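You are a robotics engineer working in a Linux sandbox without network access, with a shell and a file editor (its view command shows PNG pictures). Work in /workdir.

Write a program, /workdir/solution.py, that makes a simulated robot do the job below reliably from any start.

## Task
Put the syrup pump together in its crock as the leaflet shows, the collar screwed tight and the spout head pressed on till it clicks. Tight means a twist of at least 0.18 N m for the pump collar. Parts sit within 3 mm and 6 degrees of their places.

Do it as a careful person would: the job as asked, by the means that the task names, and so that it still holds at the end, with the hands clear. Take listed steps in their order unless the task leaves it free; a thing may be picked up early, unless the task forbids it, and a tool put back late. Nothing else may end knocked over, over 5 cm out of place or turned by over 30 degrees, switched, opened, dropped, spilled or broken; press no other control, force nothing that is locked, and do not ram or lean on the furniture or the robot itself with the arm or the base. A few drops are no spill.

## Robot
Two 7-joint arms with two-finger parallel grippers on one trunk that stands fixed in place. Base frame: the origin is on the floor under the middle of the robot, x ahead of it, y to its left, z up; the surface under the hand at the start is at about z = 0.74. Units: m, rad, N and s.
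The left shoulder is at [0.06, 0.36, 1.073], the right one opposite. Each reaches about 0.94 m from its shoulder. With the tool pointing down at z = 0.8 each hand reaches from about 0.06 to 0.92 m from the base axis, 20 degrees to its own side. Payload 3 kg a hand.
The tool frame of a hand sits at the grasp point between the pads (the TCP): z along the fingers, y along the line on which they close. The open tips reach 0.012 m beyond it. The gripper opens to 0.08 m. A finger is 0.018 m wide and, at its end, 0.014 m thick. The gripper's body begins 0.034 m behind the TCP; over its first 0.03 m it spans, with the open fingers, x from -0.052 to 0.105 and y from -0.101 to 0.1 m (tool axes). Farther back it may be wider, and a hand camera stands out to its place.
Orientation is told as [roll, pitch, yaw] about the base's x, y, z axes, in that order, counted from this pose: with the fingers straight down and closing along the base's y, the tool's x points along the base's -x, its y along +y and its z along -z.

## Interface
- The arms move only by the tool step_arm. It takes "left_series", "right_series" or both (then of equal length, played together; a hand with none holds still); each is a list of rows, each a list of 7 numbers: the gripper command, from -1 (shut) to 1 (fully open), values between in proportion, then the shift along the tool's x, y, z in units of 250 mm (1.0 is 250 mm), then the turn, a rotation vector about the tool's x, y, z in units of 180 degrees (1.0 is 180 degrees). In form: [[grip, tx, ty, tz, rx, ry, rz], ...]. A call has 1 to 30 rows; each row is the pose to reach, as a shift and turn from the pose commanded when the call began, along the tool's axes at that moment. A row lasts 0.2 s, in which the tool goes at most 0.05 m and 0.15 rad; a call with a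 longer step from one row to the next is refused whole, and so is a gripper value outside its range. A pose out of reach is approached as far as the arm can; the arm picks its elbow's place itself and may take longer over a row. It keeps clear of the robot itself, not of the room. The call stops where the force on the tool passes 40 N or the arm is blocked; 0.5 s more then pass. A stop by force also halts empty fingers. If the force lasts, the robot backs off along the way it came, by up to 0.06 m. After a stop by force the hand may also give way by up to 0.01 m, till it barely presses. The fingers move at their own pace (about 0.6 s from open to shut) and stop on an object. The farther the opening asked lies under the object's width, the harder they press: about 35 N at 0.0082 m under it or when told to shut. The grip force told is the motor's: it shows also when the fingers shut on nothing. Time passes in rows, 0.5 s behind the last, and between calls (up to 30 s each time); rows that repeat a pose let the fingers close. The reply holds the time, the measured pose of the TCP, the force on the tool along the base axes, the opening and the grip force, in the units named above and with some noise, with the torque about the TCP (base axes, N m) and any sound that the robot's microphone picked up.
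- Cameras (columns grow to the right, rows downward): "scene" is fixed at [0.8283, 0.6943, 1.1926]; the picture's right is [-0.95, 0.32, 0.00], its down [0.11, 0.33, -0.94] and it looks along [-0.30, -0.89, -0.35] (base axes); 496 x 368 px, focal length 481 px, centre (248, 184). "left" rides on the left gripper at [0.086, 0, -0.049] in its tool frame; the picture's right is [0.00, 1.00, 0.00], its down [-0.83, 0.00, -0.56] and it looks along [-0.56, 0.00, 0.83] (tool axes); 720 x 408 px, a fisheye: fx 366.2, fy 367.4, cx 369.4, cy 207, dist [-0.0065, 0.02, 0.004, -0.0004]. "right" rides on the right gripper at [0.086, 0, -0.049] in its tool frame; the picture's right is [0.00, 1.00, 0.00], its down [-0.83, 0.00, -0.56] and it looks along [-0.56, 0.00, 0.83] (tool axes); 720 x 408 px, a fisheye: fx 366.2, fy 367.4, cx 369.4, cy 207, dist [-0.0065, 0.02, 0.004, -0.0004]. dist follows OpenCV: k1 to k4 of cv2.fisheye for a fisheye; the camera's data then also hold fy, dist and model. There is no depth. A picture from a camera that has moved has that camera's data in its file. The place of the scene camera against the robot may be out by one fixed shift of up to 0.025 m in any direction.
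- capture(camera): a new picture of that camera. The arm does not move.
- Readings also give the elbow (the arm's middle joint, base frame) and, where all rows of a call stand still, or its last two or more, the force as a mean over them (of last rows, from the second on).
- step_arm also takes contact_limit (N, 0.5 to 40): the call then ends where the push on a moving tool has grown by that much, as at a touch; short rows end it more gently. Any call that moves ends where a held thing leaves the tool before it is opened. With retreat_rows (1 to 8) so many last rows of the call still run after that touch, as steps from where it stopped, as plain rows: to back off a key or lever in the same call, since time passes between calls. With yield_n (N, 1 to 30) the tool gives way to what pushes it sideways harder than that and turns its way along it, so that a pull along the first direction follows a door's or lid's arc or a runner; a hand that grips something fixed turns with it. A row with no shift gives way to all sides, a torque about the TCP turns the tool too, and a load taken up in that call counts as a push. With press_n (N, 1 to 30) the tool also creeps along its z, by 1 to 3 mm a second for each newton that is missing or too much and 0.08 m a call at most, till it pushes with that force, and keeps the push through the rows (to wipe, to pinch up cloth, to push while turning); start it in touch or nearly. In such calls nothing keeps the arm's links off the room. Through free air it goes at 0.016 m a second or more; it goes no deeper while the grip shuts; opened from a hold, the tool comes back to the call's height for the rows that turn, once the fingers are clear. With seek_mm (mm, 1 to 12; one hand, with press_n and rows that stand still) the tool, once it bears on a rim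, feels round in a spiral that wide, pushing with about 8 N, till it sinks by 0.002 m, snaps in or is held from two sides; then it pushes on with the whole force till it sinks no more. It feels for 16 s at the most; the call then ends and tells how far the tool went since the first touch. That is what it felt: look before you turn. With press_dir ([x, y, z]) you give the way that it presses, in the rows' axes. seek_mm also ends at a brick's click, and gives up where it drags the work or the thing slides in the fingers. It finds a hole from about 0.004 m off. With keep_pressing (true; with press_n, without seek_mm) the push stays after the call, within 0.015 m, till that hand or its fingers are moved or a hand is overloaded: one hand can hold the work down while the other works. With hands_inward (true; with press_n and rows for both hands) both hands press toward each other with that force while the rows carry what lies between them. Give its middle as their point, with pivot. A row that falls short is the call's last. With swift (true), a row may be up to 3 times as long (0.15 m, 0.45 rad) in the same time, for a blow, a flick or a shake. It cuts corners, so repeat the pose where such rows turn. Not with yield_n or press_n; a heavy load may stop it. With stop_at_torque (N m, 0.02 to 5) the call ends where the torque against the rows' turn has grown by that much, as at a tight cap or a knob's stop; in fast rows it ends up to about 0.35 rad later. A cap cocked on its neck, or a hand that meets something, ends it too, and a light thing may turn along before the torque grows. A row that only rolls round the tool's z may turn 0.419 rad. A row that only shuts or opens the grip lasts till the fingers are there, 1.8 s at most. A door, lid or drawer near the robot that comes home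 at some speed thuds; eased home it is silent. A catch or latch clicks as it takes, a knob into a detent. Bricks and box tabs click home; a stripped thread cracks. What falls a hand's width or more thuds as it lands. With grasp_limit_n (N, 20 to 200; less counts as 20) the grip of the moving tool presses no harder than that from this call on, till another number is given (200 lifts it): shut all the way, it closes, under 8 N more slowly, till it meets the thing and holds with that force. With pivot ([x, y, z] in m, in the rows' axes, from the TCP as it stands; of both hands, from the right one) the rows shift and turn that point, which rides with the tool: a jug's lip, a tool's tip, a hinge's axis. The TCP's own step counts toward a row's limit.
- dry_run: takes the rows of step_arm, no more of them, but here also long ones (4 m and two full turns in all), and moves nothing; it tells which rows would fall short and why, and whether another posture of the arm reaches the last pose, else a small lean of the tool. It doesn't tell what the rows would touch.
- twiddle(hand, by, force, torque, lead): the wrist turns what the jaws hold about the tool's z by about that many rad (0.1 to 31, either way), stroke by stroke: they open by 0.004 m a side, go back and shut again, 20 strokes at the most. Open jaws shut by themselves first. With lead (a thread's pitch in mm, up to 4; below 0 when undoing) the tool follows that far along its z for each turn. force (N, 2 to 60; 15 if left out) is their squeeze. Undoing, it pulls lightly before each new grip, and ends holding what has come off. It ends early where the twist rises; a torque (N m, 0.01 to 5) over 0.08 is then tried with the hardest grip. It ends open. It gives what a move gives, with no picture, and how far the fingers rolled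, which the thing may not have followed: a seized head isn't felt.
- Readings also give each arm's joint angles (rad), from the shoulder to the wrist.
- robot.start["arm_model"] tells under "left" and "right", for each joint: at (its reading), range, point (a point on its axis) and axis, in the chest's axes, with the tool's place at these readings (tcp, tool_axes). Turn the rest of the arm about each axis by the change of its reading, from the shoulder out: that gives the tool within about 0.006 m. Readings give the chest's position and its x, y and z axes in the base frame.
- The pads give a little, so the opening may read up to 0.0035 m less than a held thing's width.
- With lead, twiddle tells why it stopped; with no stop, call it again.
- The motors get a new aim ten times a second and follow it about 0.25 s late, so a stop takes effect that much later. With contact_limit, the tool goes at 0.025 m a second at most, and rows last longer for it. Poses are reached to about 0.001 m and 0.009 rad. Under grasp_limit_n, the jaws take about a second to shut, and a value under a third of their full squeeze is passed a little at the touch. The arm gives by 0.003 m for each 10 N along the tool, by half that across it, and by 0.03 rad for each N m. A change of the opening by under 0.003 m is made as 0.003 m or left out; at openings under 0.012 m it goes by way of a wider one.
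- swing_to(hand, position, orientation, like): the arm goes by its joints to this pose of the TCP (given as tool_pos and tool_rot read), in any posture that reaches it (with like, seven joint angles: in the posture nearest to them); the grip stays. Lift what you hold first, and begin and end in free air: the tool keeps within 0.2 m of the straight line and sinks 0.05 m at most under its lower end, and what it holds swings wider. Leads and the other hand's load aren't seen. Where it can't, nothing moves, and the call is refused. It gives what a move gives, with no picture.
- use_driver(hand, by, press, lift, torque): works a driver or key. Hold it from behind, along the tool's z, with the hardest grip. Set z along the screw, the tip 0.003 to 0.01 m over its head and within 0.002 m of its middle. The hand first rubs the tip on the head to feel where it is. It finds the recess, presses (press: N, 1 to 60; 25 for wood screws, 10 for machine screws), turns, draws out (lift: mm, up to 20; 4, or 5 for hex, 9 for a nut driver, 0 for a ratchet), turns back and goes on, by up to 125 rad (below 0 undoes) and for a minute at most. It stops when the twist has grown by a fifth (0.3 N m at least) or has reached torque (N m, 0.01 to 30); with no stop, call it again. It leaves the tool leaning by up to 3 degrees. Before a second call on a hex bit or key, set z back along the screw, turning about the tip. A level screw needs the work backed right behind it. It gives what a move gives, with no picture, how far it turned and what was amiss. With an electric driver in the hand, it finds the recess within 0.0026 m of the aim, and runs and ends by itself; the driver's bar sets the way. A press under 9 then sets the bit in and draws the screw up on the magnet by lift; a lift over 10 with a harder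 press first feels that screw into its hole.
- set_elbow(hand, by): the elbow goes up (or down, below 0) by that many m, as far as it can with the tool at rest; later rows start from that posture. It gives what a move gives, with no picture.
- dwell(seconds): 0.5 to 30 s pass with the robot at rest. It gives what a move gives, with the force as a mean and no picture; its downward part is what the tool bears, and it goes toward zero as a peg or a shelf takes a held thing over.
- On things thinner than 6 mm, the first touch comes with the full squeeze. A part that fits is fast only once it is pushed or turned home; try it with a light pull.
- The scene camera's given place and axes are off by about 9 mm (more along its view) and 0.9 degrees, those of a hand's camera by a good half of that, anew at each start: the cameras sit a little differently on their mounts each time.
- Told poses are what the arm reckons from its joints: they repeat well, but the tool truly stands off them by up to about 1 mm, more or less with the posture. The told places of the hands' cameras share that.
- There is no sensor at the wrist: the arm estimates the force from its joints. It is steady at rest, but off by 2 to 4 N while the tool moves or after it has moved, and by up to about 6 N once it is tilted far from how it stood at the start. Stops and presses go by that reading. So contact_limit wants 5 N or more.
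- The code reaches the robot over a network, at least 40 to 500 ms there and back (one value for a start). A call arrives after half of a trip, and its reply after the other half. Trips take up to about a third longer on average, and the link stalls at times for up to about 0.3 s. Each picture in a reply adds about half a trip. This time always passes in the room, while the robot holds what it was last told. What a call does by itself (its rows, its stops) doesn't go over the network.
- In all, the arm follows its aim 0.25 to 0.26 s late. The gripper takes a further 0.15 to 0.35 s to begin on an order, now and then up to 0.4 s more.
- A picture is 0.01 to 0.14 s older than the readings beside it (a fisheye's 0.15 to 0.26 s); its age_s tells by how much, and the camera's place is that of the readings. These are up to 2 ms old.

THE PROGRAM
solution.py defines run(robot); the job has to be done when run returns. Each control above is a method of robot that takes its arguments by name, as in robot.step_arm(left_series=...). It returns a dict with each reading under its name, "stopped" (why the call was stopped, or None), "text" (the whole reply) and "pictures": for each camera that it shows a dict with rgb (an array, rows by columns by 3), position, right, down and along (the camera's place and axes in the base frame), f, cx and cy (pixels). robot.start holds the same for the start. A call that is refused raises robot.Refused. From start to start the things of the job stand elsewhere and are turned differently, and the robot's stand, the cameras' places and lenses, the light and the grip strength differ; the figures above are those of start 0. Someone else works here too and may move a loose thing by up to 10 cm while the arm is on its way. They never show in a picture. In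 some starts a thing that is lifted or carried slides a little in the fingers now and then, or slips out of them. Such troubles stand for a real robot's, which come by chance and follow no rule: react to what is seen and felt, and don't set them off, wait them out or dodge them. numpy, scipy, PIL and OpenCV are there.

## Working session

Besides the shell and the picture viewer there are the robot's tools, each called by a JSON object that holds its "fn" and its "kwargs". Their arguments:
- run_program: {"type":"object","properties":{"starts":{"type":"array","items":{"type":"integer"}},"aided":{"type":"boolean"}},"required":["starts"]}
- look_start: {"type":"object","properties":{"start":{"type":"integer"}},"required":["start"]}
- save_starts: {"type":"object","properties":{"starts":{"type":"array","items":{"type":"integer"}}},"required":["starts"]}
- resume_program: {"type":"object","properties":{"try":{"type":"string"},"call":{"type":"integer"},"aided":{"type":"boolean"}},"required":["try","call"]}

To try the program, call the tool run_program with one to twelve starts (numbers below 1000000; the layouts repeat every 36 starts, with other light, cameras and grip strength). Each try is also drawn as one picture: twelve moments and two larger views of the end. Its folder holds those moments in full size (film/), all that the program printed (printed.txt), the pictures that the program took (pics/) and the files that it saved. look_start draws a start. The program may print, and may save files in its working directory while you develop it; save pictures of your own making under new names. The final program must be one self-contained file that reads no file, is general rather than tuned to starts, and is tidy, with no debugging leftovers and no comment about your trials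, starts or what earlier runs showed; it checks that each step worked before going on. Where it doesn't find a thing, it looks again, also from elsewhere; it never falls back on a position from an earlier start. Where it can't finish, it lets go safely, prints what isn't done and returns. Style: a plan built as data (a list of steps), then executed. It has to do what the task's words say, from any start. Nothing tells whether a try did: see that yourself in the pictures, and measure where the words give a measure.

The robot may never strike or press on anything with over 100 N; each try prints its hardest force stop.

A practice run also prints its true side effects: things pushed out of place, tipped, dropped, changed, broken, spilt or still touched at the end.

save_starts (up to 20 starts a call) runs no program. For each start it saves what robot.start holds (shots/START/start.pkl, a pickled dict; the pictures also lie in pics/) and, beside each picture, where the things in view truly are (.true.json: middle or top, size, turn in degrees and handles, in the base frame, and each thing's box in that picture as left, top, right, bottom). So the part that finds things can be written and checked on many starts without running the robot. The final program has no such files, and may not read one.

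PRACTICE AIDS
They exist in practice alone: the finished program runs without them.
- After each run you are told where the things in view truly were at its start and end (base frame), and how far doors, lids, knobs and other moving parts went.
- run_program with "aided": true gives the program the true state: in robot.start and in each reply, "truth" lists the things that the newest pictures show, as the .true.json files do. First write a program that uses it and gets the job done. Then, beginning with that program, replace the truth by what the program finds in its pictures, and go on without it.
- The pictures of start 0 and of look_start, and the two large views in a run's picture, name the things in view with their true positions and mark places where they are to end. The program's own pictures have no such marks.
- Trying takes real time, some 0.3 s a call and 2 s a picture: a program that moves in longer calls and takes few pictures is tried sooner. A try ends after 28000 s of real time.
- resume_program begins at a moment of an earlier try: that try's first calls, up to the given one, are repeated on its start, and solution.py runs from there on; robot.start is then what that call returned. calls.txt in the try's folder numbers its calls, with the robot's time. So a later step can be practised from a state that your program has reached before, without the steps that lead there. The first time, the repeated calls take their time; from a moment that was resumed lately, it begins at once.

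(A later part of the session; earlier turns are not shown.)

```bash
cd /workdir && ls && ls src dev && wc -l src/*.py && cat dev/b.sh dev/mk.sh
```

```text
__pycache__
dev
old
pics
runs
shots
solution.py
src
src_bak1
src_bak2
start0
tab.py
tab.txt
dev:
b.sh
cam.py
dsheet.py
ed.py
f0.py
f1.py
f2.py
f3.py
g1.py
hook.py
lay.py
lg.sh
m1.py
mk.sh
mounts.pkl
off.py
r1.py
r2.py
s1.py
sh.py
shapes.py
sheet.py
sift.py
slips.py
sub.py
t1.py
t10.py
t11.py
t12.py
t13.py
t14.py
t15.py
t16.py
t17.py
t18.py
t19.py
t2.py
t20.py
t21.py
t3.py
t4.py
t5.py
t6.py
t7.py
t8.py
t9.py
true.py
v.py
v2.py
v3.py
v4.py
x1.py
x10.py
x11.py
x12.py
x13.py
x2.py
x3.py
x4.py
x5.py
x6.py
x7.py
x8.py
x9.py

src:
00_head.py
05_frames.py
10_arm.py
20_space.py
30_view.py
40_shape.py
50_parts.py
55_find.py
57_room.py
60_plan.py
65_grasp.py
70_scene.py
80_job.py
   18 src/00_head.py
   54 src/05_frames.py
  201 src/10_arm.py
   61 src/20_space.py
  109 src/30_view.py
  210 src/40_shape.py
   74 src/50_parts.py
  184 src/55_find.py
  104 src/57_room.py
   32 src/60_plan.py
  154 src/65_grasp.py
  225 src/70_scene.py
  328 src/80_job.py
 1754 total
#!/bin/bash
cd /workdir; dev/mk.sh src/*.py dev/hook.py "$@"
#!/bin/bash
cd /workdir; python3 - "$@" <<'P'
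import sys
open('solution.py','w').write('\n\n'.join(open(f).read() for f in sys.argv[1:]))
P
python3 -m py_compile solution.py
```

```bash
cd /workdir && cat src/00_head.py src/05_frames.py src/10_arm.py
```

```text
"""Assembles the syrup pump in its crock, in the order that the leaflet shows."""
from copy import copy
from dataclasses import dataclass, replace
from functools import cached_property, lru_cache

import cv2
import numpy as np
from numpy.linalg import inv, norm
from scipy import ndimage
from scipy.spatial import Delaunay, cKDTree
from scipy.spatial.transform import Rotation

UP = np.array([0.0, 0.0, 1.0])
TABLE_Z = 0.74


class Trouble(Exception):
    """Something didn't go as planned."""
# ---------------------------------------------------------------- frames


def frame_of(shift=(0, 0, 0), turn=(0, 0, 0)):
    """A frame is a 4 x 4 matrix; turn is a rotation vector."""
    frame = np.eye(4)
    frame[:3, :3] = cv2.Rodrigues(np.array(turn, float))[0]
    frame[:3, 3] = shift
    return frame


def frame_with(origin, axes):
    return frame_of(origin, Rotation.from_matrix(np.transpose(axes)).as_rotvec())


def hand_frame(point, yaw=0.0, pitch=0.0, roll=0.0):
    """The tool frame at a point. Without angles the fingers point down and the camera is on the near side."""
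    return frame_with(point, Rotation.from_euler("xyz", [roll, pitch, yaw]).apply(np.diag([-1.0, 1.0, -1.0])))


def raised(frame, by):
    return frame_of(by * UP) @ frame


def carry(frame, points):
    return points @ frame[:3, :3].T + frame[:3, 3]


def difference(start, end):
    """The shift, in base axes, and the turn, in the start's axes, that lead from one frame to the other."""
    return end[:3, 3] - start[:3, 3], Rotation.from_matrix(start[:3, :3].T @ end[:3, :3]).as_rotvec()


def line(start, end, step):
    """Up to 30 frames, about step apart, that lead straight from one frame to the other."""
    shift, turn = difference(start, end)
    count = int(min(30, np.ceil(max(norm(shift) / step, norm(turn) / 0.12, 1))))
    return np.array([frame_of(share * shift) @ start @ frame_of(turn=share * turn) for share in np.arange(1, count + 1) / count])


def unit(vectors):
    return vectors / (norm(vectors, axis=-1, keepdims=True) + 1e-12)


def wrap(angle):
    return (angle + np.pi) % (2 * np.pi) - np.pi


def bearing(vector):
    return np.arctan2(vector[1], vector[0])


def ramp(values, zero, one):
    return np.clip((values - zero) / (one - zero), 0, 1)
# ---------------------------------------------------------------- arms

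TRAVEL_Z = 1.10
STRAIGHT_ELBOW = 0.45
EASY_POSTURE = (0.0, 0.3, 0.0, 1.6, 0.0, 1.3, 0.0)
TOUCH = 6.0
FELL_SHORT = "it fell short"
SLIPPED = "left the tool"


class Chain:
    """An arm's joints. The third is kept at zero, which keeps the elbow up."""

    def __init__(self, model, chest):
        self.at = np.array(model["at"])
        self.low, self.high = np.array(model["range"]).T
        self.low[3] = STRAIGHT_ELBOW
        self.points = carry(chest, np.array(model["point"]))
        self.axes = unit(np.array(model["axis"])) @ chest[:3, :3].T
        self.tool = chest @ frame_with(model["tcp"], model["tool_axes"])

    def place(self, angles):
        """For each row of angles: the joints' points, their axes, and the tool frame."""
        moved, joint = np.tile(np.eye(4), (2, len(angles), 1, 1))
        points, axes = [], []
        for point, axis, turns in zip(self.points, self.axes, (angles - self.at).T):
            points.append(moved[:, :3, :3] @ point + moved[:, :3, 3])
            axes.append(moved[:, :3, :3] @ axis)
            joint[:, :3, :3] = Rotation.from_rotvec(turns[:, None] * axis).as_matrix()
            joint[:, :3, 3] = point - joint[:, :3, :3] @ point
            moved = moved @ joint
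        return np.stack(points, 1), np.stack(axes, 1), moved @ self.tool

    def solve(self, frames, like=EASY_POSTURE):
        """For each tool frame: the joint angles, and how far the tightest of them is from its end (-1 if out of reach)."""
        angles = np.broadcast_to(like, (len(frames), 7)) * [1, 1, 0, 1, 1, 1, 0]
        for _ in range(16):
            points, axes, tool = self.place(angles)
            miss = np.hstack([frames[:, :3, 3] - tool[:, :3, 3], 0.3 * (frames[:, :3, 2] - tool[:, :3, 2])])
            slopes = np.dstack([np.cross(axes, tool[:, None, :3, 3] - points), 0.3 * np.cross(axes, tool[:, None, :3, 2])])
            slopes[:, [2, 6]] = 0
            change = np.linalg.solve(slopes @ slopes.transpose(0, 2, 1) + 1e-4 * np.eye(7), slopes @ miss[..., None])[..., 0]
            angles = np.clip(angles + 0.5 * change / np.maximum(np.abs(change).max(1, keepdims=True), 0.5), self.low, self.high)
        now, wanted = tool[:, :3, 0], frames[:, :3, 0]
        roll = np.arctan2((np.cross(now, wanted) * axes[:, 6]).sum(1), (now * wanted).sum(1))
        middle = (self.low[6] + self.high[6]) / 2
        angles[:, 6] = middle + wrap(roll - middle)
        slack = np.minimum(angles - self.low, self.high - angles).min(1)
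        return angles, np.where(norm(miss, axis=1) < 0.001, slack, -1.0)


class Link:
    """Calls the robot and keeps its newest readings."""

    def __init__(self, robot):
        self.robot = robot
        self.readings = dict(robot.start)

    def call(self, control, **arguments):
        reply = getattr(self.robot, control)(**arguments)
        self.readings.update(reply)
        return reply


class Arm:
    """Moves one hand to tool frames given in the base frame."""

    def __init__(self, link, side):
        self.link, self.side = link, side
        chest = frame_with(link.readings["chest position"], link.readings["chest axes"])
        self.chain = Chain(link.readings["arm_model"][side], chest)
        self.shoulder = self.chain.points[0]
        self.outward = np.sign(self.shoulder[1])
        self.grip = 1.0
        self.mount = np.eye(4)  # where the camera truly sits, from where it is told to

    def read(self, name):
        return np.array(self.link.readings[f"{self.side}_{name}"], float)

    @property
    def frame(self):
        return hand_frame(self.read("tool_pos"), *self.read("tool_rot")[::-1])

    @property
    def opening(self):
        return float(self.read("opening"))

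    def play(self, steps, **options):
        """Plays shifts and turns along the tool's axes, one pair a row."""
        rows = [[self.grip, *map(float, np.divide(shift, 0.25)), *map(float, np.divide(turn, np.pi))] for shift, turn in steps]
        return self.link.call("step_arm", **{f"{self.side}_series": rows}, **options)

    def hold(self, rows=2, **options):
        return self.play([(np.zeros(3), np.zeros(3))] * rows, **options)

    def jaws(self, width, rows=2, **options):
        self.grip = float(np.clip(width / 0.04 - 1, -1, 1))
        return self.hold(rows, **options)

    def visit(self, frames, **options):
        """Goes through the frames, one a row. Returns why it didn't get to the last, or None."""
        start = self.frame
        moves = [difference(start, frame) for frame in frames]
        stopped = self.play([(shift @ start[:3, :3], turn) for shift, turn in moves], **options)["stopped"]
        shift, turn = difference(self.frame, frames[-1])
        return stopped or (FELL_SHORT if norm(shift) > 0.008 or norm(turn) > 0.06 else None)

    def move(self, goal, step=0.01, **options):
        return self.visit(line(self.frame, goal, step), **options)

    def check(self, stopped):
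        if stopped:
            raise Trouble(f"the {self.side} arm stopped: {stopped}")

    def follow(self, frames):
        for first in range(0, len(frames), 30):
            part = frames[first:first + 30]
            stopped = self.visit(part)
            self.check(self.move(part[-1]) if stopped == FELL_SHORT else stopped)

    def go(self, goal, step=0.01):
        """Goes straight to the goal, by default so slowly that a bump stays well under 100 N."""
        self.follow(line(self.frame, goal, step))

    def creep(self, goal):
        """Goes to a goal nearby with care; friction in the joints makes the repeats necessary."""
        for _ in range(3):
            self.go(goal)
            if norm(difference(self.frame, goal)[0]) < 0.0003:
                break

    def feel(self, goal, near=0.002, force=TOUCH):
        """Goes toward the goal till it is that near or something is in the way, and returns how far is left."""
        left, progress = norm(difference(self.frame, goal)[0]), np.inf
        while left > near and progress > 0.0025:
            shift = difference(self.frame, goal)[0]
            stopped = self.move(frame_of(shift * (min(0.06 / left, 1) - 1)) @ goal, step=0.002, contact_limit=force)
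            self.check(SLIPPED in (stopped or "") and stopped)
            progress = left - norm(difference(self.frame, goal)[0])
            left -= progress
        return left

    def press(self, force, rows=8):
        return self.hold(rows, press_n=force, press_dir=(-UP @ self.frame[:3, :3]).tolist())

    def let_go(self, width):
        self.move(raised(self.frame, 0.001))
        self.jaws(width, 3)
        self.move(self.frame @ frame_of(-0.015 * UP), step=0.005)
        self.go(raised(self.frame, 0.045))

    def nearest_in_reach(self, frame, like=EASY_POSTURE):
        """The frame, drawn toward the shoulder as far as it has to be, and the joint angles for it."""
        inward = unit((self.shoulder - frame[:3, 3]) * [1, 1, 0])
        frames = np.array([frame_of(by * inward) @ frame for by in np.arange(0, 0.4, 0.01)])
        angles, slack = self.chain.solve(frames, like)
        best = np.minimum(slack, 0.35).argmax()
        return frames[best], angles[best]

    def overhead(self, frame, like):
        return self.nearest_in_reach(raised(frame, max(TRAVEL_Z - frame[2, 3], 0)), like)

    def rise(self):
        if self.frame[2, 3] < TRAVEL_Z - 0.03:
            self.go(self.overhead(self.frame, self.read("joint angles"))[0], step=0.035)

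    def arc(self, start, end, like):
        """Tool frames, one a row, and their joint points, on a level way along which the joints turn evenly."""
        now = self.read("joint angles")
        first, last = self.chain.solve(start[None], now)[0][0], self.chain.solve(end[None], like)[0][0]
        first[6] = now[6] + wrap(first[6] - now[6])
        shares = np.linspace(0, 1, 300)[:, None]
        joints, _, frames = self.chain.place(first + shares * (last - first))
        frames[:, 2, 3] = np.linspace(start[2, 3], end[2, 3], len(frames))
        frames[-1] = end
        moves = [difference(*pair) for pair in zip(frames, frames[1:])]
        time = np.cumsum([0] + [max(norm(shift) / 0.04, norm(turn) / 0.12) for shift, turn in moves])
        rows = np.minimum(np.searchsorted(time, np.linspace(0, time[-1], int(time[-1]) + 2)[1:]), len(frames) - 1)
        rows[-1] = len(frames) - 1
        return frames[rows], joints[rows]

    def swing(self, goal, like=EASY_POSTURE):
        """Rises, and swings over the things on the table till it is over the goal."""
        self.rise()
        above, angles = self.overhead(goal, like)
        roll_pitch_yaw = Rotation.from_matrix(above[:3, :3] @ hand_frame(np.zeros(3))[:3, :3]).as_euler("xyz")
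        try:
            self.check(self.link.call("swing_to", hand=self.side, position=above[:3, 3].tolist(),
                                      orientation=roll_pitch_yaw.tolist(), like=angles.tolist())["stopped"])
        except self.link.robot.Refused:
            note("swing refused")
            self.follow(self.arc(self.frame, above, angles)[0])

    def park(self):
        place = np.array([0.38, 0.5 * self.outward, TRAVEL_Z + 0.02])
        if norm(self.frame[:3, 3] - place) > 0.03:
            self.swing(hand_frame(place))

    def facing(self, point):
        """The yaw at which the wrist is near the middle of its range when the hand is over the point."""
        return bearing(point - self.shoulder) - 0.5 * self.outward
```

```bash
cd /workdir && cat src/20_space.py src/30_view.py src/40_shape.py
```

```text
# ---------------------------------------------------------------- room for the hand

# The hand without its fingers, as boxes in the tool frame: (x0, x1, y0, y1, z0, z1).
HAND_BOXES = [
    (-0.020, 0.020, -0.090, 0.090, -0.112, -0.034),  # body
    (-0.016, 0.016, -0.103, 0.103, -0.112, -0.038),  # its ends
    (-0.052, -0.020, -0.014, 0.014, -0.090, -0.041),  # box on its back
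    (0.074, 0.099, -0.014, 0.014, -0.084, -0.049),  # camera
    (0.050, 0.110, -0.014, 0.014, -0.092, -0.064),  # its rear and its stalk
    (0.020, 0.050, -0.007, 0.007, -0.102, -0.079),
    (-0.046, 0.046, -0.046, 0.046, -0.280, -0.100),  # wrist
    (-0.028, 0.028, 0.030, 0.096, -0.155, -0.110),  # wrist's handle
]
LENS = np.array([0.086, 0.0, -0.049])
ARM_RADIUS = 0.068


def hand_boxes(opening):
    half = opening / 2
    fingers = [(-0.009, 0.009, half, half + 0.015, -0.008, 0.012), (-0.011, 0.011, half + 0.004, half + 0.027, -0.034, -0.008)]
    fingers += [(x0, x1, -y1, -y0, z0, z1) for x0, x1, y0, y1, z0, z1 in fingers]
    return np.array(HAND_BOXES + fingers).reshape(-1, 3, 2)


def headroom(frames, boxes):
    """How far the lowest of these boxes of the hand is over the table."""
    return frames[..., 2, 3] + (boxes * frames[..., None, 2, :3, None]).min(-1).sum(-1).min(-1) - TABLE_Z


def hand_gaps(frame, opening, points):
    """Each point's distance from the hand; below zero inside it."""
    boxes, local = hand_boxes(opening), carry(inv(frame), points)
    result = np.ones(len(points))
    near = (np.abs(local[:, :2]) < 0.14).all(1) & (local[:, 2] < 0.04)
    outside = np.maximum(boxes[:, :, 0] - local[near, None], local[near, None] - boxes[:, :, 1])
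    result[near] = (norm(np.maximum(outside, 0), axis=2) + np.minimum(outside.max(2), 0)).min(1)
    return result


def gaps(frame, joints, opening, points):
    """Each point's distance from hand and forearm."""
    wrist, limb = joints[5], joints[3] - joints[5]
    along = np.clip((points - wrist) @ limb / (limb @ limb), 0, 1)
    return np.minimum(hand_gaps(frame, opening, points), norm(points - wrist - along[:, None] * limb, axis=1) - ARM_RADIUS)


def columns(points):
    """The points, thinned, with the room under them filled: the hand comes from above."""
    filled = np.vstack([points - depth * UP for depth in np.arange(0, 0.3, 0.03)])
    filled = filled[filled[:, 2] > TABLE_Z + 0.002]
    return filled[np.unique((filled / [0.004, 0.004, 0.008]).astype(int), axis=0, return_index=True)[1]]


def crowding(frame, joints, opening, solid, clutter, margin=0.0):
    """Zero with room to spare, about 2 where the hand grazes something, and more where it would hit it.

    Solid points are exact; clutter has some stray points, so it counts by their number.
    """
    least = min(gaps(frame, joints, opening, solid).min(initial=1), headroom(frame, hand_boxes(opening)[:len(HAND_BOXES)]))
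    near = np.maximum(gaps(frame, joints, opening, clutter) - margin, -0.002)
    return 2.5 * np.exp((margin - least) / 0.003) + 0.3 * np.exp(-near / 0.003).sum()
# ---------------------------------------------------------------- pictures


def sample(image, pixels):
    """The image's values at pixels of any array shape; zero outside it."""
    flat = pixels.reshape(-1, 2).astype(np.float32)
    padded = np.pad(flat, ((0, -len(flat) % 256 or 256), (0, 0))).reshape(-1, 256, 2)
    values = cv2.remap(image, padded, None, cv2.INTER_LINEAR)
    return values.reshape(-1, *image.shape[2:])[:len(flat)].reshape(pixels.shape[:-1] + image.shape[2:])


def slopes_of(image):
    return np.array([cv2.Sobel(image, cv2.CV_32F, k, 1 - k, scale=1 / 8) for k in (1, 0)])


def doubled(normals):
    """The cosine and sine of twice each normal's angle, which are the same for either side of an edge."""
    return np.stack([normals[..., 0] ** 2 - normals[..., 1] ** 2, 2 * normals[..., 0] * normals[..., 1]], -1)


def edges_of(image, faint):
    """At each pixel of a colour image the edge's strength (0 to 1) times its doubled normal."""
    slopes = np.moveaxis(slopes_of(image), 0, -1)
    return doubled(slopes).sum(2) / ((slopes ** 2).sum((2, 3)) + faint ** 2)[..., None]


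class View:
    """A picture of a hand's fisheye camera."""

    def __init__(self, picture, arm):
        self.arm = arm
        self.hand = arm.frame
        self.told = frame_with(picture["position"], [picture[axis] for axis in ("right", "down", "along")])
        self.focal = np.array([picture["f"], picture["fy"]])
        self.middle = np.array([picture["cx"], picture["cy"]])
        self.bend = [*picture["dist"][::-1], 1.0]
        self.rgb = picture["rgb"]
        self.open = np.zeros(self.rgb.shape[:2], np.uint8)
        self.open[4:-4, 4:-4] = 1
        for box in hand_boxes(arm.opening)[len(HAND_BOXES):]:
            corners = np.stack(np.meshgrid(*[np.linspace(low - 0.001, high + 0.001, 3) for low, high in box]), -1)
            self.cover(carry(self.hand, corners.reshape(-1, 3)))

    @property
    def frame(self):
        return self.told @ self.arm.mount

    def lens(self, points):
        """Pixels of points given in the camera's frame."""
        across = np.hypot(points[..., 0], points[..., 1]) + 1e-12
        angle = np.arctan2(across, points[..., 2])
        return points[..., :2] * (angle * np.polyval(self.bend, angle ** 2) / across)[..., None] * self.focal + self.middle

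    def project(self, points):
        return self.lens(carry(inv(self.frame), points))

    def cover(self, points):
        """Marks the hull of these points as hidden."""
        cv2.fillConvexPoly(self.open, cv2.convexHull(self.project(points).round().astype(np.int32)), 0)

    def without(self, bodies):
        """The same view with these bodies hidden."""
        rest = copy(self)
        rest.open = self.open.copy()
        for body in bodies:
            rest.cover(body.surface())
        rest.open = cv2.erode(rest.open, None, iterations=2)
        return rest

    def shows(self, pixels):
        return sample(self.open, pixels) > 0

    @cached_property
    def smooth(self):
        return cv2.GaussianBlur(self.rgb.astype(np.float32), (0, 0), 0.7)

    @cached_property
    def grain(self):
        """The colour gradient, per pixel, that noise alone makes."""
        return float(np.percentile(norm(np.gradient(self.smooth, axis=1), axis=2), 50)) + 0.3

    @cached_property
    def edges(self):
        return edges_of(self.smooth, 4 * self.grain) * self.open[..., None]

    @cached_property
    def colours(self):
        """Hue, saturation and value, with the table as white."""
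        pale = self.smooth[::4, ::4].reshape(-1, 3)
        pale = pale[pale.min(1) >= min(0.7, np.percentile(pale.min(1) / (pale.max(1) + 1), 80)) * pale.max(1)]
        pale = pale[pale[:, 1] >= np.median(pale[:, 1])] + 1
        white = np.median(pale / pale[:, 1:2], axis=0) * np.median(pale[:, 1])
        return cv2.cvtColor(self.smooth / white, cv2.COLOR_RGB2HSV)


class Patch:
    """A square of the table, cut into cells."""

    def __init__(self, middle, half, cell):
        self.cell, self.count = cell, 6 * int(np.ceil(half / cell / 3))
        fine = (np.arange(self.count) - (self.count - 1) / 2) * cell
        self.points, self.coarse = (
            np.stack([*np.meshgrid(middle[0] + steps, middle[1] + steps), np.full((len(steps),) * 2, TABLE_Z)], -1)
            for steps in (fine, fine.reshape(-1, 6).mean(1)))

    def seen_in(self, view, image, height):
        """The image as it falls on the cells at this height over the table, and which cells the view shows."""
        pixels = cv2.resize(view.project(self.coarse + height * UP).astype(np.float32), (self.count,) * 2)
        return cv2.remap(image, pixels, None, cv2.INTER_LINEAR), cv2.remap(view.open, pixels, None, cv2.INTER_NEAREST)
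# ---------------------------------------------------------------- shapes and their outlines


def circle(count):
    angles = np.linspace(0, 2 * np.pi, count, endpoint=False)
    return np.column_stack([np.cos(angles), np.sin(angles), 0 * angles])


class Lathe:
    """A round solid. Its profile lists (radius, height) in mm, from the bottom up the outside and down the inside.

    Only the corners listed in creases show as lines on the solid; the others show where they bound it.
    """

    def __init__(self, *profile, creases=(), seat=np.eye(4)):
        self.profile = np.array(profile, float) / 1000
        self.creases, self.seat = creases, seat

    @cached_property
    def surface(self):
        rings = []
        for start, end in zip(self.profile, self.profile[1:]):
            for radius, height in np.linspace(start, end, int(norm(end - start) / 0.005) + 2):
                rings.append(radius * circle(int(2 * np.pi * radius / 0.005) + 4) + height * UP)
        return np.vstack(rings)

    def hides(self, points, eye):
        """Whether the solid lies between the points and the eye, all in its own frame."""
        rays = unit(eye - points)
        slope = np.where(np.abs(rays[:, 2:]) < 1e-4, 1e-4, rays[:, 2:])
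        (radius, height), (widen, rise) = self.profile[:-1].T, np.diff(self.profile, axis=0).T
        start, pace = (height - points[:, 2:]) / slope, rise / slope
        first = points[:, None, :2] + start[..., None] * rays[:, None, :2]
        drift = pace[..., None] * rays[:, None, :2]
        a = (drift ** 2).sum(2) - widen ** 2 + 1e-15
        b = (first * drift).sum(2) - radius * widen
        c = (first ** 2).sum(2) - radius ** 2
        root = np.sqrt(np.maximum(b * b - a * c, 0))
        shares = np.stack([-b - root, -b + root]) / a
        return ((root > 0) & (shares >= 0) & (shares <= 1) & (start + shares * pace > 0.0007)).any((0, 2))

    def outline(self, eye, spacing):
        """Points and tangents of the rims, and of the lines where the sides turn away from the eye."""
        points, tangents = [], []
        sides = np.diff(self.profile, axis=0)
        for k, (radius, height) in enumerate(self.profile[:-1]):
            if radius > 0:
                outward = circle(int(np.clip(2 * np.pi * radius / spacing, 16, 120)))
                facing = [rise * (outward @ eye - radius) > widen * (eye[2] - height) for widen, rise in sides[[k - 1, k]]]
                outward = outward[(facing[0] != facing[1]) | (k in self.creases)]
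                points.append(radius * outward + height * UP)
                tangents.append(np.cross(UP, outward))
        for (r0, z0), (r1, z1) in zip(self.profile, self.profile[1:]):
            cosine = (r0 + (r1 - r0) * (eye[2] - z0) / (z1 - z0)) / (np.hypot(*eye[:2]) + 1e-9) if z1 > z0 else 2
            if abs(cosine) < 1:
                count = int(np.clip(round(np.hypot(r1 - r0, z1 - z0) / spacing), 1, 30))
                shares = (np.arange(count)[:, None] + 0.5) / count
                for angle in np.arctan2(eye[1], eye[0]) + np.array([-1, 1]) * np.arccos(cosine):
                    low, high = (np.array([r * np.cos(angle), r * np.sin(angle), z]) for r, z in ((r0, z0), (r1, z1)))
                    points.append(low + shares * (high - low))
                    tangents.append(np.tile(unit(high - low), (count, 1)))
        return np.vstack(points or [np.zeros((0, 3))]), np.vstack(tangents or [np.zeros((0, 3))])


class Sphere(Lathe):
    def __init__(self, radius):
        super().__init__(*[(radius * np.sin(angle), radius - radius * np.cos(angle)) for angle in np.linspace(0, np.pi, 9)])
        self.radius = radius / 1000

    def outline(self, eye, spacing):
        toward = unit(eye - self.radius * UP)
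        outward = Rotation.align_vectors(toward, UP)[0].apply(circle(24))
        return self.radius * (UP + outward), np.cross(toward, outward)


@dataclass
class Body:
    """A thing made of lathes, and its frame, whose origin is the middle of its foot."""
    lathes: tuple
    frame: np.ndarray

    @property
    def foot(self):
        return self.frame[:3, 3]

    @property
    def top(self):
        return carry(self.frame, self.lathes[0].profile[:, 1].max() * UP)

    @property
    def middle(self):
        return (self.foot + self.top) / 2

    @property
    def tilt(self):
        return np.arccos(np.clip(self.frame[2, 2], -1, 1))

    def at(self, frame):
        return Body(self.lathes, frame)

    def moved(self, shift=(0, 0, 0), turn=(0, 0, 0)):
        """The body, turned about its middle and shifted, both in base axes."""
        return self.at(frame_of(self.middle + shift, turn) @ frame_of(-self.middle) @ self.frame)

    def joined(self, other):
        """This body with the other one fixed to it."""
        added = [copy(lathe) for lathe in other.lathes]
        for lathe in added:
            lathe.seat = inv(self.frame) @ other.frame @ lathe.seat
        return Body((*self.lathes, *added), self.frame)

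    def surface(self):
        return np.vstack([carry(self.frame @ lathe.seat, lathe.surface) for lathe in self.lathes])

    def hides(self, points, eye):
        hidden = np.zeros(len(points), bool)
        for lathe in self.lathes:
            inward = inv(self.frame @ lathe.seat)
            hidden |= lathe.hides(carry(inward, points), carry(inward, eye))
        return hidden

    def contour(self, eye, spacing):
        """Points and tangents of the outline for this eye, hidden or not, in the body's frame."""
        points, tangents = [], []
        for lathe in self.lathes:
            own = lathe.outline(carry(inv(self.frame @ lathe.seat), eye), spacing)
            points.append(carry(lathe.seat, own[0]))
            tangents.append(own[1] @ lathe.seat[:3, :3].T)
        return np.vstack(points), np.vstack(tangents)

    def outline(self, view, others=()):
        """The visible outline: points in the body's frame, their pixels, and the normals there in the picture."""
        eye = view.frame[:3, 3]
        points, tangents = self.contour(eye, 3 * norm(eye - self.foot) / view.focal[0])
        placed = carry(self.frame, points)
        pixels = view.project(placed)
        along = unit(view.project(carry(self.frame, points + 1e-4 * tangents)) - pixels)
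        seen = view.shows(pixels)
        for body in (self, *others):
            seen[seen] = ~body.hides(placed[seen], eye)
        return points[seen], pixels[seen], along[seen, ::-1] * [1, -1]


def edge_match(view, pixels, normals, blur=0.0):
    """How well the picture has edges (0 to 1) at these pixels across these normals."""
    edges = cv2.GaussianBlur(view.edges, (0, 0), blur) if blur else view.edges
    return (sample(edges, pixels) * doubled(normals)).sum(-1)


def nearest_edges(view, pixels, normals, reach):
    """How far along each normal the best edge within reach lies, in pixels, and how clear it is (0 to 1)."""
    steps = np.arange(-reach - 1, reach + 1.1, 0.5)
    sideways = normals[:, None, None, ::-1] * [-1, 1] * np.array([-1, 0, 1])[:, None]
    colours = sample(view.smooth, pixels[:, None, None] + steps[:, None, None] * normals[:, None, None] + sideways).mean(2)
    slope = norm(colours[:, 2:] - colours[:, :-2], axis=2)
    before, here, after = slope[:, :-2], slope[:, 1:-1], slope[:, 2:]
    clear = here ** 2 / (here ** 2 + (4 * view.grain) ** 2) * ((here >= before) & (here > after))
    best = (clear * np.sqrt(here) / (1 + 2 * (steps[2:-2] / reach) ** 2)).argmax(1)
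    pick = np.arange(len(pixels)), best
    bend = np.minimum(before[pick] - 2 * here[pick] + after[pick], -1e-6)
    return steps[2:-2][best] + np.clip(0.25 * (before[pick] - after[pick]) / bend, -0.5, 0.5), clear[pick]


def fit_edges(views, arrange, spread, reaches, others=()):
    """Finds the numbers for which the outline lies on the pictures' edges.

    arrange(numbers) returns the body and may also set a camera's mount; spread tells how far from zero each number
    is likely to be. Returns the body and the share of its outline that has an edge.
    """
    numbers, share = np.zeros(len(spread)), 0.0
    for reach in reaches:
        body = arrange(numbers * spread)
        marks, weights = [], []
        for view in views:
            points, pixels, normals = body.outline(view, others)
            offsets, clear = nearest_edges(view, pixels, normals, reach)
            marks.append((view, points, pixels + offsets[:, None] * normals, normals))
            weights.append(clear)
        weights = np.concatenate(weights)
        if len(weights) < 8:
            return body, 0.0

        def misses(trial):
            frame = arrange(trial * spread).frame
            return np.concatenate([((view.project(carry(frame, points)) - found) * normals).sum(1) for view, points, found, normals in marks])

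        miss = misses(numbers)
        slopes = np.column_stack([(misses(numbers + 1e-3 * one) - miss) * 1e3 for one in np.eye(len(spread))])
        change = np.zeros(len(spread))
        for scale in np.geomspace(reach, max(reach / 5, 0.4), 6):
            trust = weights / (1 + ((miss + slopes @ change) / scale) ** 2) ** 2
            change = -np.linalg.solve(slopes.T * trust @ slopes + np.eye(len(spread)), slopes.T * trust @ miss + numbers)
        numbers = numbers + change
        share = float(np.mean(weights * (np.abs(miss + slopes @ change) < 1.0)))
    return arrange(numbers * spread), share


def slide_to_edges(views, body, ways, within, others=()):
    """Tries shifts of the body along these ways, up to within m, and returns it at the one that suits the edges best."""
    pixel = min(norm(view.frame[:3, 3] - body.foot) / view.focal[0] for view in views)
    step = max(pixel, within / 16)
    steps = np.arange(-within, within + step / 2, step)
    shifts = np.stack(np.meshgrid(*[steps] * len(ways)), -1).reshape(-1, len(ways))
    total = np.zeros(len(shifts))
    for view in views:
        points, pixels, normals = body.outline(view, others)
        placed = carry(body.frame, points)
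        moves = np.stack([(view.project(placed + 1e-3 * way) - pixels) * 1e3 for way in ways])
        total += edge_match(view, pixels + np.tensordot(shifts, moves, 1), normals, 0.5 * step / pixel).sum(1)
    return body.moved(shifts[total.argmax()] @ ways)
```

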